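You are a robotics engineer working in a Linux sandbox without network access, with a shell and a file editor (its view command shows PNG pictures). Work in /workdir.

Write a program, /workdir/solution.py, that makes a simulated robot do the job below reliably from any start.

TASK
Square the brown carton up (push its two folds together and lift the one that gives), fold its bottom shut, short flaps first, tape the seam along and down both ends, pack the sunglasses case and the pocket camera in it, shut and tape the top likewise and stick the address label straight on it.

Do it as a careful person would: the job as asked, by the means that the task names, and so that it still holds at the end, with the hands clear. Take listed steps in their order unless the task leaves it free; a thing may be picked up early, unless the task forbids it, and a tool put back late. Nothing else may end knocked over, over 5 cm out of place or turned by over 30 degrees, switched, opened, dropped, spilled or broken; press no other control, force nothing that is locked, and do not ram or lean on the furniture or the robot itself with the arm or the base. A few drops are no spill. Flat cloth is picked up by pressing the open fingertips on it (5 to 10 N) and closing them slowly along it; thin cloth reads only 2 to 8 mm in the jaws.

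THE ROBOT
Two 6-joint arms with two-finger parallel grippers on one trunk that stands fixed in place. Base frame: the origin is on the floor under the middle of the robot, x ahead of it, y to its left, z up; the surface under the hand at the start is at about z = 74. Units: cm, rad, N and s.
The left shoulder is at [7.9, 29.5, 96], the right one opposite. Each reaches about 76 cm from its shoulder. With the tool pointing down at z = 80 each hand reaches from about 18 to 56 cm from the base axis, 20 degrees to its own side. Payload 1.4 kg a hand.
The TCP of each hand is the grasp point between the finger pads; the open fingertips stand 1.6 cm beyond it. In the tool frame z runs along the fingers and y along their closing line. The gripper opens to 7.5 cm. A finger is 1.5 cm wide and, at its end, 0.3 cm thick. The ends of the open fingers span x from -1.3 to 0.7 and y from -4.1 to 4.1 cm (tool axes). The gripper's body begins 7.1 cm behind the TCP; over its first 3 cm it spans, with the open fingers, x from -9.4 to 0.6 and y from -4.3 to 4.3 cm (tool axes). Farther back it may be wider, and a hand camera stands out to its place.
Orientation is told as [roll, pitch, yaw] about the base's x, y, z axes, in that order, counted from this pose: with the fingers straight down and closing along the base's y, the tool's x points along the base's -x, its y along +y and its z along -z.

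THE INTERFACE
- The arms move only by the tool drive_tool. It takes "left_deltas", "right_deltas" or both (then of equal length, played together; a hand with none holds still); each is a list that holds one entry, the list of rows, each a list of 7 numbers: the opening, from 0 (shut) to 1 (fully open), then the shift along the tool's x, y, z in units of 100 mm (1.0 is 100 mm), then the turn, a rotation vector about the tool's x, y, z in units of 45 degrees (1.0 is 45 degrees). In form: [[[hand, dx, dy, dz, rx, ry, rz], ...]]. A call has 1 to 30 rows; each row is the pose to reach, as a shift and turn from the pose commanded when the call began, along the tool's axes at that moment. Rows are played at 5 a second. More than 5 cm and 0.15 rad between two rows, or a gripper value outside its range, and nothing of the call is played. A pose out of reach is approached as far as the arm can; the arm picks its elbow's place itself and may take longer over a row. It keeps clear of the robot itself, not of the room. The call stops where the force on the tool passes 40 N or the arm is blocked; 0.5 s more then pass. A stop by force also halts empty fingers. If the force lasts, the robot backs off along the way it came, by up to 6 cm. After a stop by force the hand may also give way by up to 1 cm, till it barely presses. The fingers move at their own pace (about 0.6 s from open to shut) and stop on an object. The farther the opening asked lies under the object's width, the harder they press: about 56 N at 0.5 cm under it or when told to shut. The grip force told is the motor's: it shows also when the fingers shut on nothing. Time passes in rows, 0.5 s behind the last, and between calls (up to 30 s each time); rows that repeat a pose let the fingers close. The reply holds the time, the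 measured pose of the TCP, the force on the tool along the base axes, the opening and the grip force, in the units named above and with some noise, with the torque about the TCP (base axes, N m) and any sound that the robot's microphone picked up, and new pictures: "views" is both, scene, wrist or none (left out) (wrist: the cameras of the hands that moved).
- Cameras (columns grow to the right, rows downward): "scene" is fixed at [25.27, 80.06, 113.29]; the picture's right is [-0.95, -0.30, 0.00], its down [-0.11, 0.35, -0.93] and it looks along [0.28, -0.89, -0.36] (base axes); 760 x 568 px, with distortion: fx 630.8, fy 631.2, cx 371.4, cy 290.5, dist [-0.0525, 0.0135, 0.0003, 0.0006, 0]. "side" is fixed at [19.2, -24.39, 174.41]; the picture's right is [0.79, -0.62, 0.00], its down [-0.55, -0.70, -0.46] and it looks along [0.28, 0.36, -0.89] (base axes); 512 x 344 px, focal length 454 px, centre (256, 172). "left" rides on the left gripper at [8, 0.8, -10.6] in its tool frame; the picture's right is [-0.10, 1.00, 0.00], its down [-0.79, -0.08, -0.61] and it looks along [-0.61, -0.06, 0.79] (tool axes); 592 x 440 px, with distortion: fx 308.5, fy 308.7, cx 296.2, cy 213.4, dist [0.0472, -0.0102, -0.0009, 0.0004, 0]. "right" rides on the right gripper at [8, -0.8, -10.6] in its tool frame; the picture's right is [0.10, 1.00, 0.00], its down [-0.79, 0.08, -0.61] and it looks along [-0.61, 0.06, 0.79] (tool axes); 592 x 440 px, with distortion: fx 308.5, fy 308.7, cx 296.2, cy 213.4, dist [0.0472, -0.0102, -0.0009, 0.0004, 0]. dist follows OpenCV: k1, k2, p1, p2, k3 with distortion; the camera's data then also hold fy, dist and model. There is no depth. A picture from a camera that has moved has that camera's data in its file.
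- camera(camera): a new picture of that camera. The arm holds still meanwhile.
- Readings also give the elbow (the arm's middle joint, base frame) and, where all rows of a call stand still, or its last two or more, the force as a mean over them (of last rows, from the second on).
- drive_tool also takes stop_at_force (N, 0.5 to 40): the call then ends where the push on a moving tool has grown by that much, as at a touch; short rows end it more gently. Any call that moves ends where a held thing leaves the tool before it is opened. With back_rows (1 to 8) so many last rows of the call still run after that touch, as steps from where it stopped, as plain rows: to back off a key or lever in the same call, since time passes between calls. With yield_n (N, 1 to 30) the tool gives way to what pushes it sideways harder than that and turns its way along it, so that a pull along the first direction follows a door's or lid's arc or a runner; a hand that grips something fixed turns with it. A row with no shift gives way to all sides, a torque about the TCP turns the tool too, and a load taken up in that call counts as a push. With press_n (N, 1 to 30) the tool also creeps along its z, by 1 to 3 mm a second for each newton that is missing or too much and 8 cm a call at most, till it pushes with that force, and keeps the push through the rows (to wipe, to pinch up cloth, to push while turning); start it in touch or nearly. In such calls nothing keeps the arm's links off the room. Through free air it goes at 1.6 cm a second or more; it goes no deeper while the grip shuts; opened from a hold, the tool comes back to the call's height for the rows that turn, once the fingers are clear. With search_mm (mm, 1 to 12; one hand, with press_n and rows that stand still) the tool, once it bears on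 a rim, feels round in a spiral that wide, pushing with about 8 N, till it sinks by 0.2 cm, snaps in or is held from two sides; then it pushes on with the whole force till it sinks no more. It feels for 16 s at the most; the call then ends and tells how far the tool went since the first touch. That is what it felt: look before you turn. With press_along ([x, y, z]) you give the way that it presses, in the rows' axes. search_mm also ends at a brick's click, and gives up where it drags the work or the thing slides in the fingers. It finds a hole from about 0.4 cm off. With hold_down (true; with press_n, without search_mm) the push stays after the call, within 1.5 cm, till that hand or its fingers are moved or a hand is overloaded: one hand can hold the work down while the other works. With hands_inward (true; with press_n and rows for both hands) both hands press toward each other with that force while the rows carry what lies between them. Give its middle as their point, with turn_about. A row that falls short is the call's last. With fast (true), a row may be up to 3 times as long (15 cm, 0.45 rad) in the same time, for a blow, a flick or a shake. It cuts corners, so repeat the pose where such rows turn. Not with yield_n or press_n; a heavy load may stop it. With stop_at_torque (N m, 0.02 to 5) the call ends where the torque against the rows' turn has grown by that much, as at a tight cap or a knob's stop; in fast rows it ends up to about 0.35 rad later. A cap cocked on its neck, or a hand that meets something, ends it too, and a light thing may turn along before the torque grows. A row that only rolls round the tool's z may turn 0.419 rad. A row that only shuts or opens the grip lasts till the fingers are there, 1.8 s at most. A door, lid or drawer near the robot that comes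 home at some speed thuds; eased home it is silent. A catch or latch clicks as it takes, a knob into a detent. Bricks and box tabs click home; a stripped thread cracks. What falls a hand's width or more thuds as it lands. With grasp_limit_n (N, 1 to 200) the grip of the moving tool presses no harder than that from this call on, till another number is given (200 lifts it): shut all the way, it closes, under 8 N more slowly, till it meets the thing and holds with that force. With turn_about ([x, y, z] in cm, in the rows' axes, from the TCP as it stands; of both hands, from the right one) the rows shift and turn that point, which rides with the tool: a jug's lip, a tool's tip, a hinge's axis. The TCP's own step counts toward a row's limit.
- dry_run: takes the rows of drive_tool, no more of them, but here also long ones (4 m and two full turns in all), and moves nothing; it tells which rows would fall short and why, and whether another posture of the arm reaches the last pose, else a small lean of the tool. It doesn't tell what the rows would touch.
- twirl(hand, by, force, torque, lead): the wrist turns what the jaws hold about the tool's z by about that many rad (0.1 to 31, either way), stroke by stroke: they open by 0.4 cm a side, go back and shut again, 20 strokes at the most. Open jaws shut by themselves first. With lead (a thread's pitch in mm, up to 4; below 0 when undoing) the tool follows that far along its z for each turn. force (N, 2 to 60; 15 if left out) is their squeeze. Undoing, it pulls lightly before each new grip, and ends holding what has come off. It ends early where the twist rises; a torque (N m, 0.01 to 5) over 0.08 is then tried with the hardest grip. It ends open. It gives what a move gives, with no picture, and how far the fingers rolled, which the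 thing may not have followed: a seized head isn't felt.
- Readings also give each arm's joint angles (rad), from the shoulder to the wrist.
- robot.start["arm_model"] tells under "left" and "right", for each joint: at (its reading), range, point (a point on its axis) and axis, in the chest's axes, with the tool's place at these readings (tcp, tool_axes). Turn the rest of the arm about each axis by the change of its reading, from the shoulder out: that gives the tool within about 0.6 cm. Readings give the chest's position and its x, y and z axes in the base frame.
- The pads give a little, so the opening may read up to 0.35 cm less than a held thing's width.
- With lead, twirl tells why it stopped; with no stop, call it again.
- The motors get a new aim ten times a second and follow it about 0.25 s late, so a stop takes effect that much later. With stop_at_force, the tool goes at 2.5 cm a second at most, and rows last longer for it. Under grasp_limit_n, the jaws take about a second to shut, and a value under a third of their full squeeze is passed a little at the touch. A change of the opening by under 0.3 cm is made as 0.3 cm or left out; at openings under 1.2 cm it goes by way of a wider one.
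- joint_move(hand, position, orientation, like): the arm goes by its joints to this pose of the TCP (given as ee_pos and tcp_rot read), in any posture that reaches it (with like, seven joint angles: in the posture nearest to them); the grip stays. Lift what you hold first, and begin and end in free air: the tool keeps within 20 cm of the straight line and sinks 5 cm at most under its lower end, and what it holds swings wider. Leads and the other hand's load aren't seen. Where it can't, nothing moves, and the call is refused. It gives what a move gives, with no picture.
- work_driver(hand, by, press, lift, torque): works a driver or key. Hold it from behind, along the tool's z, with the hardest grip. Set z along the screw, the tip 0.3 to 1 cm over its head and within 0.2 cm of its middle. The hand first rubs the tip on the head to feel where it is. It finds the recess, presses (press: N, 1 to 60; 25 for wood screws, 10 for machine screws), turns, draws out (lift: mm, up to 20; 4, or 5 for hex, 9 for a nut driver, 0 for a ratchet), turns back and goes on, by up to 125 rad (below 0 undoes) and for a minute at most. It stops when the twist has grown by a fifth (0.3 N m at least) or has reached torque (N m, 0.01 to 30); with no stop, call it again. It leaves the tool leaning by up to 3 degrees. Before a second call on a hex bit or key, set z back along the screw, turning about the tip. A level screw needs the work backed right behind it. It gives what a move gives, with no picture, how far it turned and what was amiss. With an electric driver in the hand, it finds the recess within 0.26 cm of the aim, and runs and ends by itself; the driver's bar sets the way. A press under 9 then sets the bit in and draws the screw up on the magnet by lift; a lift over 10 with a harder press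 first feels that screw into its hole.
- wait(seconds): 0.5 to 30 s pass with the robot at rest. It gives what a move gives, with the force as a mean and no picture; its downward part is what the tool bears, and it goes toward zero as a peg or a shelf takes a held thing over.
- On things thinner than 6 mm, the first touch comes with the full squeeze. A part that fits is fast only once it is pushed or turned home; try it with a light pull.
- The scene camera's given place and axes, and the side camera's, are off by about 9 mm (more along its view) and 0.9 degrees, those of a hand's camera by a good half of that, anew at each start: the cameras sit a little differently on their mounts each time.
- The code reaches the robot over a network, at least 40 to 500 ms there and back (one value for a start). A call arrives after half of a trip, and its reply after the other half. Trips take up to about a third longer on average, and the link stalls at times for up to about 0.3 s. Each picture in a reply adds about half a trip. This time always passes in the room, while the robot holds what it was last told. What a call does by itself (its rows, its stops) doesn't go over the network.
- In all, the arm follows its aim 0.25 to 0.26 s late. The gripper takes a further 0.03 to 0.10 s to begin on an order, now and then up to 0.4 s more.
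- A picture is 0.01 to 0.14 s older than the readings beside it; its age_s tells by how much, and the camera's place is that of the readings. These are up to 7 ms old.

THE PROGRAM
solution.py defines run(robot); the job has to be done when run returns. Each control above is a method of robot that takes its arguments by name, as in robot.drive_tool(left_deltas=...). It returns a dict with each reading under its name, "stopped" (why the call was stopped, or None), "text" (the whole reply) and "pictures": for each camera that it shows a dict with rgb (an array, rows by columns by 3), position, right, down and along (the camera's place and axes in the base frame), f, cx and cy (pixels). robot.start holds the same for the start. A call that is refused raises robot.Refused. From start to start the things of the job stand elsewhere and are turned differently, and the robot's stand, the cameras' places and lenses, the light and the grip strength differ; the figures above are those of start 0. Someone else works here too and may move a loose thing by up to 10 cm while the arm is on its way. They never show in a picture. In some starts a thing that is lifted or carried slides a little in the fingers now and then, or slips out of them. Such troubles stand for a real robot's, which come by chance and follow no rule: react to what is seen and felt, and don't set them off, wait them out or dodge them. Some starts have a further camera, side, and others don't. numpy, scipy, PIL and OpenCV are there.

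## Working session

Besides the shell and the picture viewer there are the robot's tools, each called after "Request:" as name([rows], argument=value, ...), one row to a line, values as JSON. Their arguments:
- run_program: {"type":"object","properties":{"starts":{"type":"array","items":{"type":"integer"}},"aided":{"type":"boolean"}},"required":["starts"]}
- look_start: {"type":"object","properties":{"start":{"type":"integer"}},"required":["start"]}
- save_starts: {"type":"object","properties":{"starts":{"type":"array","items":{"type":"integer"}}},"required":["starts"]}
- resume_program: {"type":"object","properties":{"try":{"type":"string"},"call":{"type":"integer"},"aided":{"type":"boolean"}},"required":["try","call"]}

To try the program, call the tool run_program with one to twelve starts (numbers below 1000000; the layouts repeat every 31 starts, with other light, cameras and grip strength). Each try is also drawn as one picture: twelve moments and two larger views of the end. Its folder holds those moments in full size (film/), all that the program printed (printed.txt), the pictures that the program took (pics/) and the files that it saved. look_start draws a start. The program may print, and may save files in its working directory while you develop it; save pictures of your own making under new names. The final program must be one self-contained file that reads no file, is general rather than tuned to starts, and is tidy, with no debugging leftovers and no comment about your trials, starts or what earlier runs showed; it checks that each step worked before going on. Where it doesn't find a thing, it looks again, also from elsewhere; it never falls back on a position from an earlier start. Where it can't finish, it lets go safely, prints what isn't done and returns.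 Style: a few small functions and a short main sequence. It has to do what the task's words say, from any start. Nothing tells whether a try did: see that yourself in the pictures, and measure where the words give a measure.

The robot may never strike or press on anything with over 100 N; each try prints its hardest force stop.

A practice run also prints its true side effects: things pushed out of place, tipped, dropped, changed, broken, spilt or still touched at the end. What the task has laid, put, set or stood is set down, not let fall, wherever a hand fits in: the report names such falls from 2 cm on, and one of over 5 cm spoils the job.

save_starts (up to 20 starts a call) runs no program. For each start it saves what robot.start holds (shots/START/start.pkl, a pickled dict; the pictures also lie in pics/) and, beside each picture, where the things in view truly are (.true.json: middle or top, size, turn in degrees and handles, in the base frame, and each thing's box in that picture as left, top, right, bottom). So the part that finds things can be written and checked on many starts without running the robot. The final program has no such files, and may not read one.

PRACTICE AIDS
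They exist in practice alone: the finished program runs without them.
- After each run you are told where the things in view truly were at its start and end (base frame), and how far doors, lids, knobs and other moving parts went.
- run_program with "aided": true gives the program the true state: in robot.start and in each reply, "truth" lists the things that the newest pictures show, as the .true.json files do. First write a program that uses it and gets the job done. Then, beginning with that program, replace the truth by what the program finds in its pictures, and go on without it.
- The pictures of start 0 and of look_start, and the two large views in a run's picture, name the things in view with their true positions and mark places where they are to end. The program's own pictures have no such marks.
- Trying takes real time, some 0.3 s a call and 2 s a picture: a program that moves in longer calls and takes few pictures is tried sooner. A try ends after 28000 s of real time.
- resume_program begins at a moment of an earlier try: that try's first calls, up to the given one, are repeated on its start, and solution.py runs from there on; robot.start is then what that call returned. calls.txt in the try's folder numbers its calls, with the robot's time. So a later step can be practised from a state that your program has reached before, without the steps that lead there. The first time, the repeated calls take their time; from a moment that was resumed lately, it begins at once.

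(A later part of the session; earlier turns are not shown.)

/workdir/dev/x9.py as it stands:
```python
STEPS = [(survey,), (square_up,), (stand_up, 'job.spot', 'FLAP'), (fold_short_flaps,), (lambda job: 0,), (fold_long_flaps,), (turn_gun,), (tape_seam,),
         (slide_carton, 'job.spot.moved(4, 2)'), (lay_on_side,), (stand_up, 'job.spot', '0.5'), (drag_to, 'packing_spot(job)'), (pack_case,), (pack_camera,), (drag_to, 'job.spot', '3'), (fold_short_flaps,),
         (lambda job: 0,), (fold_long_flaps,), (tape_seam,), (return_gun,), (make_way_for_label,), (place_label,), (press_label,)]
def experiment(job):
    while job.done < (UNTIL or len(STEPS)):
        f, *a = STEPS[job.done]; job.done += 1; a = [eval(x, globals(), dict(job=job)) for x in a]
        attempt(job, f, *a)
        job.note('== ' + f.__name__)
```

```bash
cd /workdir; dev/o 150 088
```

```text
# 088_start133
[71] seen lying carton [47.4 15.5] 5 [3.] q88 err[0. 0.]-0
[71] room 0.62 1 [-2. 0. 0.] 0 C[47.9,15.0,74.2]y-85t0 lw=2
[74] meet L[45.7 27.5 73.8]e[0.8 -0.1 0.6] R[48.8 -10.8 74.5]e[0.8 0.3 -0. ] C[47.9,15.0,74.2]y-85t0 lw=2
[75] meet L[45.9 25.6 73.9]e[0.7 0.7 0.5] R[48.8 -10. 74.5]e[0.7 0.6 -0.1] C[48.0,14.2,74.2]y-85t0 lw=2
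[76] push 0 9 0.57 L[45.9 25.3 74.3]e[0. 0.3 0. ] R[48.8 -9.6 74.6]e[-0. -0.3 -0.1] C[48.0,14.2,74.2]y-85t0 lw=2
[77] push 10 14 1.02 L[45.9 25.1 74.3]e[-0. 0.5 0. ] R[48.3 -9.4 75.5]e[0.4 -0.3 0.8] C[47.9,14.3,74.5]y-86t1 lw=2
[78] push 10 23 1.75 L[45.9 24.8 74.4]e[-0.1 0.8 -0.1] R[48.1 -9. 75.7]e[0.7 -0.7 0.6] C[47.8,14.3,74.2]y-86t0 lw=6
[79] push 20 23 1.94 L[45.9 24.8 74.4]e[-0.1 0.8 -0.1] R[48. -8.6 77.9]e[0.7 -0.5 0.6] C[47.8,14.3,74.2]y-86t0 lw=16
[80] push 28 19 1.97 L[45.9 25. 74.4]e[-0. 0.6 -0. ] R[48.1 -8.2 79.8]e[0.5 -0.2 0.4] C[47.9,14.2,74.2]y-86t0 lw=24
[81] push 40 11 2.26 L[45.9 25.3 74.3]e[-0. 0.3 0. ] R[48.3 -7. 82.5]e[0.2 0.1 -0. ] C[48.0,14.1,74.2]y-85t0 lw=38
[82] push 52 7 3.54 L[45.8 25.4 74.3]e[0.1 0.1 0. ] R[48.2 -4.6 85.3]e[0.1 -0.2 -0.8] C[48.0,14.0,74.3]y-85t1 lw=54
[83] let go L[45.8 25.4 74.3]e[0. 0.2 0. ] R[48.6 -10.6 85.1]e[0.1 -0.1 0.1] C[47.9,13.9,74.2]y-86t0 lw=17
[89] seen lying carton [47.4 13.2] 5 [17.] q99 err[0.1 -0.2]0
[93] crease 16.81 0 19 L[46.7 23.5 74.3]e[-0.2 0.1 -0. ] R[49.2 -7.8 78. ]e[0.1 -0. -0. ] C[47.8,12.7,74.2]y-85t0 lw=16
[94] crease 26.81 0 19 L[46.7 23.2 74.3]e[-0.2 0.3 -0.1] R[49.3 -7.1 79.5]e[-0.1 0.2 0.7] C[47.8,12.6,74.2]y-84t0 lw=22
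[95] crease 36.81 0 19 L[46.6 23.3 74.3]e[-0.2 0.3 -0. ] R[49.1 -5.3 82.6]e[-0.1 -0.2 -0.5] C[47.8,12.6,74.2]y-84t0 lw=37
[96] crease 46.81 0 19 L[46.6 23.4 74.3]e[-0.1 0.1 0.1] R[49. -4. 84.]e[-0.1 0.4 -0.1] C[47.8,12.6,74.2]y-84t0 lw=45
[98] crease 55 0 6 L[46.6 23.5 74.3]e[-0.1 0.1 0.1] R[48.9 -1.1 86. ]e[-0.2 -0.8 -0.9] C[47.9,12.5,74.2]y-84t0 lw=60
[100] crease 55 1.67 6 L[46.2 22.4 74.3]e[0.4 -0.5 0.1] R[48.8 -3.6 84.9]e[0.1 0. 0.2] C[47.5,11.5,74.2]y-83t0 lw=52
[101] crease 55 3.33 6 L[46.3 20.6 74.3]e[0.5 -0.4 0.1] R[48.8 -5.4 84.9]e[0.2 0.1 0.2] C[47.6,9.8,74.2]y-84t0 lw=53
[102] crease 55 5 6 L[46.6 18.8 74.3]e[0.3 -0.3 0.1] R[49.1 -7.1 84.9]e[0. 0.2 0.1] C[47.9,8.0,74.2]y-84t0 lw=53
[103] crease 55 5 48 L[46.7 18.6 74.4]e[0.2 -0. 0. ] R[49.1 -7. 85. ]e[0.1 0.1 0.1] C[47.9,8.0,74.2]y-84t0 lw=53
[105] crease 64.8 5 48 L[46.7 18.6 74.4]e[0.2 -0. 0. ] R[48.9 -5.2 86.2]e[0.1 0.2 0. ] C[47.9,7.9,74.2]y-84t0 lw=63
[106] crease 74.6 5 48 L[46.8 18.6 74.3]e[0.2 -0. 0.1] R[48.8 -3.7 87. ]e[0.1 0.4 0.1] C[48.0,7.9,74.2]y-84t0 lw=71
[107] crease 84.4 5 48 L[46.7 18.6 74.3]e[0.2 -0. 0.1] R[48.4 -0.7 87.8]e[0.3 -0.7 -0.3] C[48.0,7.9,74.3]y-84t1 lw=86
[109] crease 94.2 5 48 L[47.4 17.5 74.4]e[-0.5 1. 0. ] R[48.3 1.4 87.5]e[0.2 -0.7 0. ] C[48.3,6.6,74.4]y-85t1 lw=104
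[110] crease 104 5 48 L[47. 17.9 74.4]e[-0.1 0.7 0. ] R[48.2 2.4 87.1]e[0.2 0.2 0. ] C[48.2,6.5,74.2]y-85t0 lw=108
[111] steep L[46.9 18. 74.4]e[-0. 0.6 -0. ] R[48. 2.9 86.7]e[0.3 -0.2 0.5] C[48.3,6.5,74.2]y-85t0 ltf=3 lw=111
[112] left gone L[46. 28.2 88.6]e[0.1 0.4 0.4] R[48. 3. 86.5]e[0.3 -0.4 0.6] C[48.3,6.5,74.2]y-85t0 ltf=1 lw=112
[114] pressed L[46. 28.2 88.6]e[0.1 0.3 0.4] R[47.2 5.8 83.6]e[0.7 1.6 -0.2] C[48.0,5.7,74.2]y-85t0 ltf=1 lw=135
[115] released L[46. 28.2 88.6]e[0.1 0.3 0.4] R[48.4 0.8 87.2]e[0.1 0. 0.3] C[48.0,5.0,74.2]y-85t0 ltf=1 lw=110
[121] seen lying carton [47.7 5.3] 5 [93.] q93 err[0.3 -0.3]0
[121] == square_up C[47.9,5.1,74.2]y-85t0 ltf=1 lw=92
[124] at flap R[38.3 8. 88.6]e[0. 0.1 -0.1] C[47.9,5.1,74.2]y-85t0 ltf=1 lw=92
[125] pinched R[38.4 8.1 91.7]e[-0. 0.1 0.3]w0.29 C[45.7,5.1,75.6]y-85t8 bbf=-5 ftf=3 ltf=1 lw=91
[127] upright R[43.1 2.8 96.7]e[0.1 0.2 0.4]w0.29 C[29.4,-0.4,87.3]y-91t88 bbf=-1 ftf=1 ltf=1
[135] seen carton [36.7 -0.2] 1 [-2. -5. -3. 4. 0.] q88 err[0.3 -0.5]1
[135] == stand_up C[29.7,-0.1,86.1]y-91t90 bbf=1 ftf=1 ltf=1
```

```bash
cd /workdir && dev/mk x9.py
```

```text
(no output)
```

Request:
run_program(starts=[136,137,138,139,140,141,142,143,144,145,146,147], aided=true)

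```text
start 136: the program ran to its end; ended at 1473 s after 939 calls; force stops 0; side effects: none; picture: runs/089_start136/film.png
truly, at the start (base frame, cm): brown carton middle [51.9, 21.2, 74.2], turned -88.0 degrees; sunglasses case middle [44.8, -17.8, 77.1], turned -118.0 degrees; brown carton inside top [47.4, 21.0, 81.3], turned -88.0 degrees; pocket camera middle [37.5, -13.9, 76.9], turned -118.0 degrees; address label middle [55.3, -23.3, 82.7], turned -118.0 degrees; brown carton left bottom flap middle [43.5, 23.9, 74.8], turned to 0.0 degrees (shut 90.0, open 0.0); brown carton front bottom flap middle [43.3, 20.9, 74.2], turned to 0.0 degrees (shut 90.0, open 0.0); brown carton back bottom flap middle [43.8, 6.9, 75.1], turned to 0.0 degrees (shut 90.0, open 0.0); brown carton left wall middle [51.8, 24.2, 74.8], turned to 2.0 degrees (shut 90.0, open 0.0); brown carton right bottom flap middle [44.3, 3.9, 74.4], turned to -0.0 degrees (shut 90.0, open 0.0); brown carton back wall middle [52.4, 7.2, 75.1], turned to 178.0 degrees (shut 90.0, open 0.0); lost property board middle [48.8, -19.9, 74.6], turned -118.0 degrees; brown carton right wall middle [52.6, 4.2, 74.4], turned to 2.0 degrees (shut 90.0, open 0.0); brown carton left top flap middle [60.0, 24.5, 74.8], turned to 0.0 degrees (shut 90.0, open 0.0); brown carton front top flap middle [60.5, 21.5, 74.2], turned to 0.0 degrees (shut 90.0, open 0.0); label feeder middle [57.6, -24.5, 78.9], turned -118.0 degrees
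truly, at the end (base frame, cm): brown carton middle [45.1, 5.9, 79.2], turned -133.0 degrees; sunglasses case middle [37.3, 14.0, 76.6], turned 47.0 degrees; brown carton inside top [39.9, 10.8, 74.8], turned -133.0 degrees; pocket camera middle [42.7, 8.4, 76.4], turned 47.0 degrees; address label middle [41.2, 9.4, 84.5], turned -41.0 degrees; brown carton back top flap middle [37.2, 13.2, 84.3], turned to 90.3 degrees (shut 90.0, open 0.0); brown carton right top flap middle [35.3, 5.9, 83.9], turned to 90.0 degrees (shut 90.0, open 0.0); brown carton back wall middle [34.6, 15.7, 79.2], turned to 90.3 degrees (shut 90.0, open 0.0); brown carton front top flap middle [42.5, 8.3, 84.3], turned to 90.3 degrees (shut 90.0, open 0.0); brown carton left top flap middle [44.4, 15.6, 83.9], turned to 90.0 degrees (shut 90.0, open 0.0); brown carton right wall middle [32.9, 3.3, 79.2], turned to 89.7 degrees (shut 90.0, open 0.0); brown carton back bottom flap middle [37.2, 13.2, 74.2], turned to 90.0 degrees (shut 90.0, open 0.0); brown carton left wall middle [46.8, 18.2, 79.2], turned to 89.7 degrees (shut 90.0, open 0.0); brown carton left bottom flap middle [44.4, 15.6, 74.5], turned to 89.7 degrees (shut 90.0, open 0.0); brown carton front bottom flap middle [42.5, 8.3, 74.2], turned to 90.0 degrees (shut 90.0, open 0.0); lost property board middle [48.8, -19.9, 74.6], turned -118.0 degrees
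truly, parts that move: brown carton left bottom flap turns from 90 (shut) to 0 (open) degrees: 0 at the start, 0 to 147.8 on the way, 89.7 at the end; brown carton front bottom flap turns from 90 (shut) to 0 (open) degrees: 0 at the start, -3.3 to 90.3 on the way, 90 at the end; brown carton back bottom flap turns from 90 (shut) to 0 (open) degrees: 0 at the start, -5 to 90.3 on the way, 90 at the end; brown carton left wall turns from 90 (shut) to 0 (open) degrees: 2 at the start, 2 to 135 on the way, 89.7 at the end; brown carton right bottom flap turns from 90 (shut) to 0 (open) degrees: -0 at the start, -0 to 148.1 on the way, 89.7 at the end; brown carton back wall turns from 90 (shut) to 0 (open) degrees: 178 at the start, 45 to 178 on the way, 90.3 at the end; brown carton right wall turns from 90 (shut) to 0 (open) degrees: 2 at the start, 2 to 135 on the way, 89.7 at the end; brown carton left top flap turns from 90 (shut) to 0 (open) degrees: 0 at the start, 0 to 138.2 on the way, 90 at the end

start 137: the program ran to its end; ended at 1642 s after 1008 calls; force stops 0; side effects: none; picture: runs/089_start137/film.png
truly, at the start (base frame, cm): brown carton middle [47.0, 26.7, 74.2], turned -72.0 degrees; sunglasses case middle [47.8, -21.8, 77.1], turned -39.0 degrees; brown carton inside top [42.7, 25.3, 81.3], turned -72.0 degrees; pocket camera middle [42.6, -28.3, 76.9], turned -39.0 degrees; address label middle [55.2, -12.6, 82.7], turned -39.0 degrees; brown carton left bottom flap middle [38.2, 27.1, 74.8], turned to 0.0 degrees (shut 90.0, open 0.0); brown carton front bottom flap middle [38.8, 24.1, 74.2], turned to 0.0 degrees (shut 90.0, open 0.0); brown carton back bottom flap middle [43.0, 10.7, 75.1], turned to 0.0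 degrees (shut 90.0, open 0.0); brown carton left wall middle [46.1, 29.5, 74.8], turned to 2.0 degrees (shut 90.0, open 0.0); brown carton back wall middle [51.2, 13.3, 75.1], turned to 178.0 degrees (shut 90.0, open 0.0); brown carton left top flap middle [53.9, 32.0, 74.8], turned to 0.0 degrees (shut 90.0, open 0.0); brown carton front top flap middle [55.2, 29.3, 74.2], turned to 0.0 degrees (shut 90.0, open 0.0); brown carton back top flap middle [59.4, 15.9, 75.1], turned to 0.0 degrees (shut 90.0, open 0.0); blue tape gun middle [47.9, 48.6, 78.1], turned -1.0 degrees; tape gun board middle [48.5, 48.5, 74.6], turned -91.0 degrees; lost property board middle [50.6, -18.3, 74.6], turned -39.0 degrees
truly, at the end (base frame, cm): brown carton middle [45.1, -3.3, 79.2], turned -131.0 degrees; sunglasses case middle [37.2, 5.0, 76.6], turned -130.0 degrees; brown carton inside top [39.7, 1.4, 74.8], turned -131.0 degrees; pocket camera middle [43.1, -0.3, 76.4], turned -133.0 degrees; address label middle [41.3, -0.3, 84.5], turned -41.0 degrees; brown carton right top flap middle [35.3, -3.5, 83.9], turned to 90.0 degrees (shut 90.0, open 0.0); brown carton back top flap middle [36.9, 3.8, 84.3], turned to 90.2 degrees (shut 90.0, open 0.0); brown carton right wall middle [32.9, -6.2, 79.2], turned to 89.6 degrees (shut 90.0, open 0.0); brown carton back wall middle [34.2, 6.1, 79.2], turned to 90.4 degrees (shut 90.0, open 0.0); brown carton left top flap middle [44.0, 6.4, 83.9], turned to 90.0 degrees (shut 90.0, open 0.0); brown carton front top flap middle [42.4, -0.9, 84.3], turned to 90.3 degrees (shut 90.0, open 0.0); brown carton left wall middle [46.3, 9.1, 79.2], turned to 89.6 degrees (shut 90.0, open 0.0); brown carton back bottom flap middle [36.9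, 3.8, 74.2], turned to 90.0 degrees (shut 90.0, open 0.0); brown carton left bottom flap middle [44.0, 6.4, 74.5], turned to 89.7 degrees (shut 90.0, open 0.0); brown carton front bottom flap middle [42.4, -0.9, 74.2], turned to 90.0 degrees (shut 90.0, open 0.0); lost property board middle [50.6, -18.3, 74.6], turned -39.0 degrees
truly, parts that move: brown carton left bottom flap turns from 90 (shut) to 0 (open) degrees: 0 at the start, 0 to 148.3 on the way, 89.7 at the end; brown carton front bottom flap turns from 90 (shut) to 0 (open) degrees: 0 at the start, 0 to 90.4 on the way, 90 at the end; brown carton back bottom flap turns from 90 (shut) to 0 (open) degrees: 0 at the start, -6.4 to 90.3 on the way, 90 at the end; brown carton left wall turns from 90 (shut) to 0 (open) degrees: 2 at the start, 2 to 135 on the way, 89.6 at the end; brown carton back wall turns from 90 (shut) to 0 (open) degrees: 178 at the start, 45 to 178 on the way, 90.4 at the end; brown carton left top flap turns from 90 (shut) to 0 (open) degrees: 0 at the start, 0 to 138.2 on the way, 90 at the end; brown carton front top flap turns from 90 (shut) to 0 (open) degrees: 0 at the start, -3.4 to 90.3 on the way, 90.3 at the end; brown carton back top flap turns from 90 (shut) to 0 (open) degrees: 0 at the start, -0.5 to 90.3 on the way, 90.2 at the end

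start 138: the program ran to its end; ended at 1721 s after 958 calls; force stops 0; side effects: none; picture: runs/089_start138/film.png
truly, at the start (base frame, cm): brown carton middle [51.9, 15.9, 74.2], turned -91.0 degrees; sunglasses case middle [50.3, -18.1, 77.1], turned -93.0 degrees; brown carton inside top [47.4, 16.0, 81.3], turned -91.0 degrees; pocket camera middle [42.0, -17.7, 76.9], turned -93.0 degrees; address label middle [62.1, -18.6, 82.7], turned -93.0 degrees; brown carton left bottom flap middle [43.7, 19.0, 74.8], turned to 0.0 degrees (shut 90.0, open 0.0); brown carton front bottom flap middle [43.3, 16.0, 74.2], turned to 0.0 degrees (shut 90.0, open 0.0); brown carton back bottom flap middle [43.1, 2.0, 75.1], turned to 0.0 degrees (shut 90.0, open 0.0); brown carton left wall middle [51.9, 18.9, 74.8], turned to 2.0 degrees (shut 90.0, open 0.0); brown carton right bottom flap middle [43.4, -1.0, 74.4], turned to -0.0 degrees (shut 90.0, open 0.0); brown carton back wall middle [51.7, 1.9, 75.1], turned to 178.0 degrees (shut 90.0, open 0.0); blue tape gun middle [48.8, 36.2, 78.1], turned -3.0 degrees; tape gun board middle [49.4, 36.1, 74.6], turned -93.0 degrees; brown carton right wall middle [51.7, -1.1, 74.4], turned to 2.0 degrees (shut 90.0, open 0.0); brown carton left top flap middle [60.2, 18.8, 74.8], turned to 0.0 degrees (shut 90.0, open 0.0); brown carton front top flap middle [60.5, 15.8, 74.2], turned to 0.0 degrees (shut 90.0, open 0.0)
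truly, at the end (base frame, cm): brown carton middle [44.1, 1.2, 79.2], turned -133.0 degrees; sunglasses case middle [36.3, 9.5, 76.6], turned 48.0 degrees; brown carton inside top [38.8, 6.1, 74.8], turned -133.0 degrees; pocket camera middle [42.6, 4.5, 76.4], turned 47.0 degrees; address label middle [40.1, 4.7, 84.5], turned -43.0 degrees; brown carton back top flap middle [36.1, 8.5, 84.3], turned to 90.3 degrees (shut 90.0, open 0.0); brown carton right top flap middle [34.3, 1.2, 83.9], turned to 90.0 degrees (shut 90.0, open 0.0); brown carton back wall middle [33.5, 10.9, 79.2], turned to 90.3 degrees (shut 90.0, open 0.0); brown carton left top flap middle [43.3, 10.9, 83.9], turned to 90.0 degrees (shut 90.0, open 0.0); brown carton front top flap middle [41.5, 3.6, 84.3], turned to 90.3 degrees (shut 90.0, open 0.0); brown carton right wall middle [31.8, -1.4, 79.2], turned to 89.7 degrees (shut 90.0, open 0.0); brown carton left wall middle [45.7, 13.5, 79.2], turned to 89.7 degrees (shut 90.0, open 0.0); brown carton back bottom flap middle [36.1, 8.5, 74.2], turned to 90.0 degrees (shut 90.0, open 0.0); brown carton left bottom flap middle [43.3, 10.9, 74.5], turned to 89.7 degrees (shut 90.0, open 0.0); brown carton front bottom flap middle [41.5, 3.6, 74.2], turned to 90.0 degrees (shut 90.0, open 0.0)
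truly, parts that move: brown carton left bottom flap turns from 90 (shut) to 0 (open) degrees: 0 at the start, 0 to 146.7 on the way, 89.7 at the end; brown carton front bottom flap turns from 90 (shut) to 0 (open) degrees: 0 at the start, 0 to 90.4 on the way, 90 at the end; brown carton back bottom flap turns from 90 (shut) to 0 (open) degrees: 0 at the start, -14.1 to 90.3 on the way, 90 at the end; brown carton left wall turns from 90 (shut) to 0 (open) degrees: 2 at the start, 2 to 135 on the way, 89.7 at the end; brown carton right bottom flap turns from 90 (shut) to 0 (open) degrees: -0 at the start, -0 to 147.4 on the way, 89.7 at the end; brown carton back wall turns from 90 (shut) to 0 (open) degrees: 178 at the start, 45 to 178 on the way, 90.3 at the end; brown carton right wall turns from 90 (shut) to 0 (open) degrees: 2 at the start, 2 to 135 on the way, 89.7 at the end; brown carton left top flap turns from 90 (shut) to 0 (open) degrees: 0 at the start, 0 to 138.2 on the way, 90 at the end

start 139: the program ran to its end; ended at 1590 s after 978 calls; force stops 0; side effects: none; picture: runs/089_start139/film.png
truly, at the start (base frame, cm): brown carton middle [42.8, 9.9, 74.2], turned -93.0 degrees; sunglasses case middle [49.8, -32.9, 77.1], turned -105.0 degrees; brown carton inside top [38.3, 10.2, 81.3], turned -93.0 degrees; pocket camera middle [41.8, -30.8, 76.9], turned -105.0 degrees; address label middle [61.2, -35.8, 82.7], turned -105.0 degrees; brown carton left bottom flap middle [34.7, 13.3, 74.8], turned to 0.0 degrees (shut 90.0, open 0.0); brown carton front bottom flap middle [34.1, 10.4, 74.2], turned to 0.0 degrees (shut 90.0, open 0.0); brown carton left wall middle [42.9, 12.9, 74.8], turned to 2.0 degrees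 (shut 90.0, open 0.0); brown carton back bottom flap middle [33.5, -3.6, 75.1], turned to 0.0 degrees (shut 90.0, open 0.0); brown carton back wall middle [42.1, -4.0, 75.1], turned to 178.0 degrees (shut 90.0, open 0.0); brown carton right bottom flap middle [33.7, -6.6, 74.4], turned to -0.0 degrees (shut 90.0, open 0.0); brown carton right wall middle [41.9, -7.1, 74.4], turned to 2.0 degrees (shut 90.0, open 0.0); brown carton left top flap middle [51.2, 12.5, 74.8], turned to 0.0 degrees (shut 90.0, open 0.0); brown carton front top flap middle [51.4, 9.5, 74.2], turned to 0.0 degrees (shut 90.0, open 0.0); brown carton right top flap middle [50.2, -7.4, 74.4], turned to -0.0 degrees (shut 90.0, open 0.0); lost property board middle [54.2, -34.0, 74.6], turned -105.0 degrees
truly, at the end (base frame, cm): brown carton middle [44.4, -4.9, 79.2], turned -132.0 degrees; sunglasses case middle [36.2, 2.6, 76.6], turned 49.0 degrees; brown carton inside top [39.0, -0.1, 74.8], turned -132.0 degrees; pocket camera middle [42.7, -1.8, 76.4], turned 51.0 degrees; address label middle [40.6, -1.8, 84.5], turned -41.0 degrees; brown carton right top flap middle [34.6, -5.1, 83.9], turned to 90.0 degrees (shut 90.0, open 0.0); brown carton back top flap middle [36.3, 2.2, 84.3], turned to 90.2 degrees (shut 90.0, open 0.0); brown carton right wall middle [32.2, -7.7, 79.2], turned to 89.6 degrees (shut 90.0, open 0.0); brown carton back wall middle [33.6, 4.6, 79.2], turned to 90.4 degrees (shut 90.0, open 0.0); brown carton front top flap middle [41.7, -2.5, 84.3], turned to 90.3 degrees (shut 90.0, open 0.0); brown carton left top flap middle [43.4, 4.8, 83.9], turned to 90.0 degrees (shut 90.0, open 0.0); brown carton left wall middle [45.8, 7.5, 79.2], turned to 89.6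 degrees (shut 90.0, open 0.0); brown carton back bottom flap middle [36.3, 2.2, 74.2], turned to 90.0 degrees (shut 90.0, open 0.0); brown carton front bottom flap middle [41.7, -2.5, 74.2], turned to 90.0 degrees (shut 90.0, open 0.0); brown carton left bottom flap middle [43.4, 4.8, 74.5], turned to 89.7 degrees (shut 90.0, open 0.0); blue tape gun middle [44.9, 31.3, 78.1], turned 4.0 degrees
truly, parts that move: brown carton left bottom flap turns from 90 (shut) to 0 (open) degrees: 0 at the start, 0 to 147.2 on the way, 89.7 at the end; brown carton front bottom flap turns from 90 (shut) to 0 (open) degrees: 0 at the start, 0 to 90.3 on the way, 90 at the end; brown carton left wall turns from 90 (shut) to 0 (open) degrees: 2 at the start, 2 to 135 on the way, 89.6 at the end; brown carton back bottom flap turns from 90 (shut) to 0 (open) degrees: 0 at the start, -5.4 to 90.3 on the way, 90 at the end; brown carton back wall turns from 90 (shut) to 0 (open) degrees: 178 at the start, 45 to 178 on the way, 90.4 at the end; brown carton right bottom flap turns from 90 (shut) to 0 (open) degrees: -0 at the start, -0 to 148.1 on the way, 89.7 at the end; brown carton right wall turns from 90 (shut) to 0 (open) degrees: 2 at the start, 2 to 135 on the way, 89.6 at the end; brown carton left top flap turns from 90 (shut) to 0 (open) degrees: 0 at the start, 0 to 138.2 on the way, 90 at the end

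start 140: the program ran to its end; ended at 1845 s after 976 calls; force stops 0; side effects: none; picture: runs/089_start140/film.png
truly, at the start (base frame, cm): brown carton middle [47.0, 10.2, 74.2], turned -90.0 degrees; sunglasses case middle [36.1, -36.8, 77.1], turned -12.0 degrees; brown carton inside top [42.5, 10.2, 81.3], turned -90.0 degrees; pocket camera middle [34.4, -44.9, 76.9], turned -12.0 degrees; address label middle [38.5, -25.2, 82.7], turned -12.0 degrees; label feeder middle [39.0, -22.7, 78.9], turned -12.0 degrees; lost property board middle [37.0, -32.4, 74.6], turned -12.0 degrees; brown carton front bottom flap middle [38.4, 10.2, 74.2], turned to 0.0 degrees (shut 90.0, open 0.0); brown carton left bottom flap middle [38.8, 13.2, 74.8], turned to 0.0 degrees (shut 90.0, open 0.0); brown carton right bottom flap middle [38.8, -6.8, 74.4], turned to -0.0 degrees (shut 90.0, open 0.0); brown carton back bottom flap middle [38.4, -3.8, 75.1], turned to 0.0 degrees (shut 90.0, open 0.0); brown carton right wall middle [47.0, -6.8, 74.4], turned to 2.0 degrees (shut 90.0, open 0.0); brown carton left wall middle [47.0, 13.2, 74.8], turned to 2.0 degrees (shut 90.0, open 0.0); brown carton back wall middle [47.0, -3.8, 75.1], turned to 178.0 degrees (shut 90.0, open 0.0); brown carton right top flap middle [55.2, -6.8, 74.4], turned to -0.0 degrees (shut 90.0, open 0.0); brown carton left top flap middle [55.2, 13.2, 74.8], turned to 0.0 degrees (shut 90.0, open 0.0)
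truly, at the end (base frame, cm): brown carton middle [44.3, -4.8, 79.2], turned -131.0 degrees; sunglasses case middle [36.8, 3.3, 76.6], turned -132.0 degrees; brown carton inside top [38.9, -0.1, 74.8], turned -131.0 degrees; pocket camera middle [42.4, -1.4, 76.4], turned -135.0 degrees; address label middle [40.3, -1.7, 84.5], turned -40.0 degrees; brown carton right top flap middle [34.6, -5.1, 83.9], turned to 90.0 degrees (shut 90.0, open 0.0); brown carton back top flap middle [36.2, 2.3, 84.3], turned to 90.2 degrees (shut 90.0, open 0.0); brown carton right wall middle [32.2, -7.7, 79.2], turned to 90.1 degrees (shut 90.0, open 0.0); brown carton back wall middle [33.6, 4.7, 79.2], turned to 89.9 degrees (shut 90.0, open 0.0); brown carton front top flap middle [41.7, -2.5, 84.3], turned to 90.3 degrees (shut 90.0, open 0.0); label feeder middle [38.9, -22.7, 78.9], turned -11.0 degrees; brown carton left top flap middle [43.3, 4.9, 83.9], turned to 90.0 degrees (shut 90.0, open 0.0); brown carton left wall middle [45.6, 7.6, 79.2], turned to 90.1 degrees (shut 90.0, open 0.0); brown carton back bottom flap middle [36.2, 2.3, 74.2], turned to 90.0 degrees (shut 90.0, open 0.0); lost property board middle [36.9, -32.4, 74.6], turned -11.0 degrees; brown carton front bottom flap middle [41.7, -2.5, 74.2], turned to 90.0 degrees (shut 90.0, open 0.0)
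truly, parts that move: brown carton front bottom flap turns from 90 (shut) to 0 (open) degrees: 0 at the start, -0.1 to 90.4 on the way, 90 at the end; brown carton left bottom flap turns from 90 (shut) to 0 (open) degrees: 0 at the start, 0 to 147.4 on the way, 89.7 at the end; brown carton right bottom flap turns from 90 (shut) to 0 (open) degrees: -0 at the start, -0.1 to 147.4 on the way, 89.7 at the end; brown carton back bottom flap turns from 90 (shut) to 0 (open) degrees: 0 at the start, -5.5 to 90.3 on the way, 90 at the end; brown carton right wall turns from 90 (shut) to 0 (open) degrees: 2 at the start, 2 to 135 on the way, 90.1 at the end; brown carton left wall turns from 90 (shut) to 0 (open) degrees: 2 at the start, 2 to 135 on the way, 90.1 at the end; brown carton back wall turns from 90 (shut) to 0 (open) degrees: 178 at the start, 45 to 178 on the way, 89.9 at the end; brown carton right top flap turns from 90 (shut) to 0 (open) degrees: -0 at the start, -0 to 138.3 on the way, 90 at the end

start 141: the program ran to its end; ended at 1631 s after 943 calls; force stops 0; side effects: none; picture: runs/089_start141/film.png
truly, at the start (base frame, cm): brown carton middle [49.5, 20.3, 74.2], turned -92.0 degrees; sunglasses case middle [41.3, -28.2, 77.1], turned -28.0 degrees; brown carton inside top [45.1, 20.5, 81.3], turned -92.0 degrees; pocket camera middle [37.4, -35.6, 76.9], turned -28.0 degrees; address label middle [46.9, -17.8, 82.7], turned -28.0 degrees; brown carton back bottom flap middle [40.5, 6.6, 75.1], turned to 0.0 degrees (shut 90.0, open 0.0); brown carton front bottom flap middle [40.9, 20.6, 74.2], turned to 0.0 degrees (shut 90.0, open 0.0); brown carton left bottom flap middle [41.4, 23.6, 74.8], turned to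 0.0 degrees (shut 90.0, open 0.0); label feeder middle [48.1, -15.5, 78.9], turned -28.0 degrees; brown carton right bottom flap middle [40.8, 3.6, 74.4], turned to -0.0 degrees (shut 90.0, open 0.0); brown carton back wall middle [49.1, 6.4, 75.1], turned to 178.0 degrees (shut 90.0, open 0.0); brown carton left wall middle [49.6, 23.4, 74.8], turned to 2.0 degrees (shut 90.0, open 0.0); lost property board middle [43.5, -24.3, 74.6], turned -28.0 degrees; brown carton right wall middle [49.0, 3.3, 74.4], turned to 2.0 degrees (shut 90.0, open 0.0); blue tape gun middle [43.1, 40.8, 78.1], turned 4.0 degrees; brown carton left top flap middle [57.9, 23.1, 74.8], turned to 0.0 degrees (shut 90.0, open 0.0)
truly, at the end (base frame, cm): brown carton middle [44.9, -0.3, 79.2], turned -131.0 degrees; sunglasses case middle [37.2, 7.9, 76.6], turned -132.0 degrees; brown carton inside top [39.5, 4.4, 74.8], turned -131.0 degrees; pocket camera middle [43.3, 3.2, 76.4], turned -133.0 degrees; address label middle [40.9, 3.0, 84.5], turned -39.0 degrees; brown carton back top flap middle [36.7, 6.7, 84.3], turned to 90.2 degrees (shut 90.0, open 0.0); brown carton right top flap middle [35.1, -0.6, 83.9], turned to 90.0 degrees (shut 90.0, open 0.0); brown carton back wall middle [34.0, 9.1, 79.2], turned to 90.4 degrees (shut 90.0, open 0.0); brown carton left top flap middle [43.8, 9.4, 83.9], turned to 90.0 degrees (shut 90.0, open 0.0); brown carton right wall middle [32.7, -3.3, 79.2], turned to 89.6 degrees (shut 90.0, open 0.0); brown carton front top flap middle [42.2, 2.0, 84.3], turned to 90.3 degrees (shut 90.0, open 0.0); brown carton left wall middle [46.2, 12.1, 79.2], turned to 89.6 degrees (shut 90.0, open 0.0); brown carton back bottom flap middle [36.7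, 6.7, 74.2], turned to 90.0 degrees (shut 90.0, open 0.0); label feeder middle [48.1, -15.5, 78.9], turned -28.0 degrees; brown carton left bottom flap middle [43.8, 9.4, 74.5], turned to 89.7 degrees (shut 90.0, open 0.0); lost property board middle [43.5, -24.3, 74.6], turned -28.0 degrees
truly, parts that move: brown carton back bottom flap turns from 90 (shut) to 0 (open) degrees: 0 at the start, -24.4 to 90.3 on the way, 90 at the end; brown carton front bottom flap turns from 90 (shut) to 0 (open) degrees: 0 at the start, -2.9 to 90.4 on the way, 90 at the end; brown carton left bottom flap turns from 90 (shut) to 0 (open) degrees: 0 at the start, 0 to 147.9 on the way, 89.7 at the end; brown carton right bottom flap turns from 90 (shut) to 0 (open) degrees: -0 at the start, -0 to 148.3 on the way, 89.7 at the end; brown carton back wall turns from 90 (shut) to 0 (open) degrees: 178 at the start, 45 to 178 on the way, 90.4 at the end; brown carton left wall turns from 90 (shut) to 0 (open) degrees: 2 at the start, 2 to 135 on the way, 89.6 at the end; brown carton right wall turns from 90 (shut) to 0 (open) degrees: 2 at the start, 2 to 135 on the way, 89.6 at the end; brown carton left top flap turns from 90 (shut) to 0 (open) degrees: 0 at the start, 0 to 138.2 on the way, 90 at the end

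start 142: the program ran to its end; ended at 1823 s after 963 calls; force stops 0; side effects: none; picture: runs/089_start142/film.png
truly, at the start (base frame, cm): brown carton middle [51.5, 15.4, 74.2], turned -95.0 degrees; sunglasses case middle [45.6, -34.1, 77.1], turned 9.0 degrees; brown carton inside top [47.1, 15.8, 81.3], turned -95.0 degrees; pocket camera middle [46.9, -42.3, 76.9], turned 9.0 degrees; address label middle [43.9, -22.4, 82.7], turned 9.0 degrees; label feeder middle [43.5, -19.8, 78.9], turned 9.0 degrees; brown carton back bottom flap middle [41.6, 2.3, 75.1], turned to 0.0 degrees (shut 90.0, open 0.0); brown carton right bottom flap middle [41.7, -0.8, 74.4], turned to -0.0 degrees (shut 90.0, open 0.0); brown carton front bottom flap middle [42.9, 16.2, 74.2], turned to 0.0 degrees (shut 90.0, open 0.0); brown carton left bottom flap middle [43.6, 19.2, 74.8], turned to 0.0 degrees (shut 90.0, open 0.0); lost property board middle [45.0, -29.6, 74.6], turned 9.0 degrees; brown carton right wall middle [49.9, -1.6, 74.4], turned to 2.0 degrees (shut 90.0, open 0.0); brown carton back wall middle [50.2, 1.5, 75.1], turned to 178.0 degrees (shut 90.0, open 0.0); brown carton left wall middle [51.8, 18.4, 74.8], turned to 2.0 degrees (shut 90.0, open 0.0); brown carton back top flap middle [58.8, 0.7, 75.1], turned to 0.0 degrees (shut 90.0, open 0.0); brown carton front top flap middle [60.1, 14.6, 74.2], turned to 0.0 degrees (shut 90.0, open 0.0)
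truly, at the end (base frame, cm): brown carton middle [45.8, -3.0, 79.2], turned -132.0 degrees; sunglasses case middle [37.8, 4.8, 76.6], turned -132.0 degrees; pocket camera middle [43.5, -0.2, 76.4], turned -133.0 degrees; address label middle [42.0, 0.5, 84.5], turned -41.0 degrees; brown carton back top flap middle [37.8, 4.2, 84.3], turned to 90.3 degrees (shut 90.0, open 0.0); brown carton right top flap middle [36.0, -3.1, 83.9], turned to 90.0 degrees (shut 90.0, open 0.0); brown carton right wall middle [33.6, -5.7, 79.2], turned to 89.6 degrees (shut 90.0, open 0.0); brown carton back wall middle [35.1, 6.6, 79.2], turned to 90.4 degrees (shut 90.0, open 0.0); brown carton left top flap middle [44.9, 6.7, 83.9], turned to 90.0 degrees (shut 90.0, open 0.0); brown carton front top flap middle [43.2, -0.6, 84.3], turned to 90.3 degrees (shut 90.0, open 0.0); label feeder middle [43.5, -19.8, 78.9], turned 9.0 degrees; brown carton left wall middle [47.3, 9.3, 79.2], turned to 89.6 degrees (shut 90.0, open 0.0); brown carton back bottom flap middle [37.8, 4.2, 74.2], turned to 90.0 degrees (shut 90.0, open 0.0); brown carton left bottom flap middle [44.9, 6.7, 74.5], turned to 89.7 degrees (shut 90.0, open 0.0); lost property board middle [45.0, -29.6, 74.6], turned 9.0 degrees; brown carton front bottom flap middle [43.2, -0.6, 74.2], turned to 90.0 degrees (shut 90.0, open 0.0)
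truly, parts that move: brown carton back bottom flap turns from 90 (shut) to 0 (open) degrees: 0 at the start, -5 to 90.3 on the way, 90 at the end; brown carton right bottom flap turns from 90 (shut) to 0 (open) degrees: -0 at the start, -0 to 148.1 on the way, 89.7 at the end; brown carton front bottom flap turns from 90 (shut) to 0 (open) degrees: 0 at the start, 0 to 90.4 on the way, 90 at the end; brown carton left bottom flap turns from 90 (shut) to 0 (open) degrees: 0 at the start, 0 to 148.4 on the way, 89.7 at the end; brown carton right wall turns from 90 (shut) to 0 (open) degrees: 2 at the start, 2 to 135 on the way, 89.6 at the end; brown carton back wall turns from 90 (shut) to 0 (open) degrees: 178 at the start, 45 to 178 on the way, 90.4 at the end; brown carton left wall turns from 90 (shut) to 0 (open) degrees: 2 at the start, 2 to 135 on the way, 89.6 at the end; brown carton back top flap turns from 90 (shut) to 0 (open) degrees: 0 at the start, -1.4 to 90.3 on the way, 90.3 at the end

start 143: the program ran to its end; ended at 1679 s after 947 calls; force stops 0; side effects: none; picture: runs/089_start143/film.png
truly, at the start (base frame, cm): brown carton middle [39.9, 15.4, 74.2], turned -96.0 degrees; sunglasses case middle [42.2, -23.8, 77.1], turned -172.0 degrees; brown carton inside top [35.5, 15.8, 81.3], turned -96.0 degrees; pocket camera middle [41.0, -15.6, 76.9], turned -172.0 degrees; address label middle [43.9, -35.5, 82.7], turned -172.0 degrees; brown carton back bottom flap middle [29.9, 2.3, 75.1], turned to 0.0 degrees (shut 90.0, open 0.0); brown carton front bottom flap middle [31.3, 16.2, 74.2], turned to 0.0 degrees (shut 90.0, open 0.0); brown carton left bottom flap middle [32.0, 19.2, 74.8], turned to 0.0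 degrees (shut 90.0, open 0.0); brown carton back wall middle [38.5, 1.4, 75.1], turned to 178.0 degrees (shut 90.0, open 0.0); brown carton left wall middle [40.2, 18.4, 74.8], turned to 2.0 degrees (shut 90.0, open 0.0); brown carton right bottom flap middle [30.0, -0.7, 74.4], turned to -0.0 degrees (shut 90.0, open 0.0); brown carton right wall middle [38.2, -1.6, 74.4], turned to 2.0 degrees (shut 90.0, open 0.0); brown carton back top flap middle [47.1, 0.6, 75.1], turned to 0.0 degrees (shut 90.0, open 0.0); brown carton front top flap middle [48.5, 14.5, 74.2], turned to 0.0 degrees (shut 90.0, open 0.0); brown carton left top flap middle [48.4, 17.5, 74.8], turned to 0.0 degrees (shut 90.0, open 0.0); lost property board middle [42.8, -28.3, 74.6], turned -172.0 degrees
truly, at the end (base frame, cm): brown carton middle [44.3, -2.3, 79.2], turned -132.0 degrees; sunglasses case middle [36.8, 5.5, 76.6], turned 52.0 degrees; brown carton inside top [38.9, 2.5, 74.8], turned -132.0 degrees; pocket camera middle [42.9, 1.2, 76.3], turned 48.0 degrees; address label middle [40.4, 0.9, 84.5], turned -43.0 degrees; brown carton back top flap middle [36.2, 4.9, 84.3], turned to 90.2 degrees (shut 90.0, open 0.0); brown carton right top flap middle [34.5, -2.4, 83.9], turned to 90.0 degrees (shut 90.0, open 0.0); brown carton back wall middle [33.6, 7.2, 79.2], turned to 90.4 degrees (shut 90.0, open 0.0); brown carton right wall middle [32.1, -5.1, 79.2], turned to 89.6 degrees (shut 90.0, open 0.0); brown carton left top flap middle [43.3, 7.3, 83.9], turned to 90.0 degrees (shut 90.0, open 0.0); brown carton front top flap middle [41.6, 0.0, 84.3], turned to 90.3 degrees (shut 90.0, open 0.0); brown carton left wall middle [45.7, 10.0, 79.2], turned to 89.6 degrees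 (shut 90.0, open 0.0); brown carton back bottom flap middle [36.2, 4.9, 74.2], turned to 90.0 degrees (shut 90.0, open 0.0); brown carton left bottom flap middle [43.3, 7.3, 74.5], turned to 89.7 degrees (shut 90.0, open 0.0); lost property board middle [42.8, -28.3, 74.6], turned -172.0 degrees; brown carton front bottom flap middle [41.6, 0.0, 74.2], turned to 90.0 degrees (shut 90.0, open 0.0)
truly, parts that move: brown carton back bottom flap turns from 90 (shut) to 0 (open) degrees: 0 at the start, -23.7 to 90.3 on the way, 90 at the end; brown carton front bottom flap turns from 90 (shut) to 0 (open) degrees: 0 at the start, -0.9 to 90.4 on the way, 90 at the end; brown carton left bottom flap turns from 90 (shut) to 0 (open) degrees: 0 at the start, 0 to 146.5 on the way, 89.7 at the end; brown carton back wall turns from 90 (shut) to 0 (open) degrees: 178 at the start, 45 to 178 on the way, 90.4 at the end; brown carton left wall turns from 90 (shut) to 0 (open) degrees: 2 at the start, 2 to 135 on the way, 89.6 at the end; brown carton right bottom flap turns from 90 (shut) to 0 (open) degrees: -0 at the start, -0.1 to 148.3 on the way, 89.7 at the end; brown carton right wall turns from 90 (shut) to 0 (open) degrees: 2 at the start, 2 to 135 on the way, 89.6 at the end; brown carton back top flap turns from 90 (shut) to 0 (open) degrees: 0 at the start, -2.1 to 90.3 on the way, 90.2 at the end

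start 144: the program ran to its end; ended at 1716 s after 951 calls; force stops 0; side effects: none; picture: runs/089_start144/film.png
truly, at the start (base frame, cm): brown carton middle [46.5, 12.5, 74.2], turned -78.0 degrees; sunglasses case middle [47.6, -28.4, 77.1], turned -89.0 degrees; brown carton inside top [42.1, 11.7, 81.3], turned -78.0 degrees; pocket camera middle [39.3, -28.5, 76.9], turned -89.0 degrees; address label middle [59.4, -28.2, 82.7], turned -89.0 degrees; brown carton left bottom flap middle [37.8, 13.8, 74.8], turned to 0.0 degrees (shut 90.0, open 0.0); brown carton front bottom flap middle [38.1, 10.8, 74.2], turned to 0.0 degrees (shut 90.0, open 0.0); brown carton back bottom flap middle [40.9, -2.9, 75.1], turned to 0.0 degrees (shut 90.0, open 0.0); brown carton right bottom flap middle [41.8, -5.8, 74.4], turned to -0.0 degrees (shut 90.0, open 0.0); brown carton left wall middle [45.9, 15.5, 74.8], turned to 2.0 degrees (shut 90.0, open 0.0); brown carton back wall middle [49.3, -1.2, 75.1], turned to 178.0 degrees (shut 90.0, open 0.0); brown carton right wall middle [49.9, -4.1, 74.4], turned to 2.0 degrees (shut 90.0, open 0.0); brown carton left top flap middle [54.0, 17.1, 74.8], turned to 0.0 degrees (shut 90.0, open 0.0); brown carton front top flap middle [55.0, 14.3, 74.2], turned to 0.0 degrees (shut 90.0, open 0.0); blue tape gun middle [42.3, 33.5, 78.1], turned 1.0 degrees; tape gun board middle [43.0, 33.5, 74.6], turned -89.0 degrees
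truly, at the end (base frame, cm): brown carton middle [44.9, -4.5, 79.2], turned -131.0 degrees; sunglasses case middle [37.0, 3.3, 76.6], turned 50.0 degrees; brown carton inside top [39.5, 0.2, 74.8], turned -131.0 degrees; pocket camera middle [42.7, -1.5, 76.4], turned 49.0 degrees; address label middle [37.7, 1.7, 84.5], turned -41.0 degrees; brown carton right top flap middle [35.1, -4.8, 83.9], turned to 89.9 degrees (shut 90.0, open 0.0); brown carton back top flap middle [36.7, 2.5, 84.3], turned to 90.3 degrees (shut 90.0, open 0.0); brown carton right wall middle [32.8, -7.5, 79.2], turned to 89.6 degrees (shut 90.0, open 0.0); brown carton back wall middle [34.0, 4.9, 79.2], turned to 90.4 degrees (shut 90.0, open 0.0); brown carton left top flap middle [43.8, 5.2, 83.9], turned to 89.9 degrees (shut 90.0, open 0.0); brown carton front top flap middle [42.2, -2.2, 84.3], turned to 90.2 degrees (shut 90.0, open 0.0); brown carton left wall middle [46.1, 7.9, 79.2], turned to 89.6 degrees (shut 90.0, open 0.0); brown carton back bottom flap middle [36.7, 2.5, 74.2], turned to 90.0 degrees (shut 90.0, open 0.0); brown carton left bottom flap middle [43.8, 5.2, 74.5], turned to 89.7 degrees (shut 90.0, open 0.0); blue tape gun middle [42.4, 33.6, 78.1], turned 1.0 degrees; brown carton front bottom flap middle [42.2, -2.2, 74.2], turned to 90.0 degrees (shut 90.0, open 0.0)
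truly, parts that move: brown carton left bottom flap turns from 90 (shut) to 0 (open) degrees: 0 at the start, 0 to 147.1 on the way, 89.7 at the end; brown carton front bottom flap turns from 90 (shut) to 0 (open) degrees: 0 at the start, 0 to 90.4 on the way, 90 at the end; brown carton back bottom flap turns from 90 (shut) to 0 (open) degrees: 0 at the start, -11.9 to 90.3 on the way, 90 at the end; brown carton right bottom flap turns from 90 (shut) to 0 (open) degrees: -0 at the start, -0 to 147.9 on the way, 89.7 at the end; brown carton left wall turns from 90 (shut) to 0 (open) degrees: 2 at the start, 2 to 135 on the way, 89.6 at the end; brown carton back wall turns from 90 (shut) to 0 (open) degrees: 178 at the start, 45 to 178 on the way, 90.4 at the end; brown carton right wall turns from 90 (shut) to 0 (open) degrees: 2 at the start, 2 to 135 on the way, 89.6 at the end; brown carton left top flap turns from 90 (shut) to 0 (open) degrees: 0 at the start, 0 to 138.2 on the way, 89.9 at the end

start 145: the program ran to its end; ended at 1571 s after 964 calls; force stops 0; side effects: none; picture: runs/089_start145/film.png
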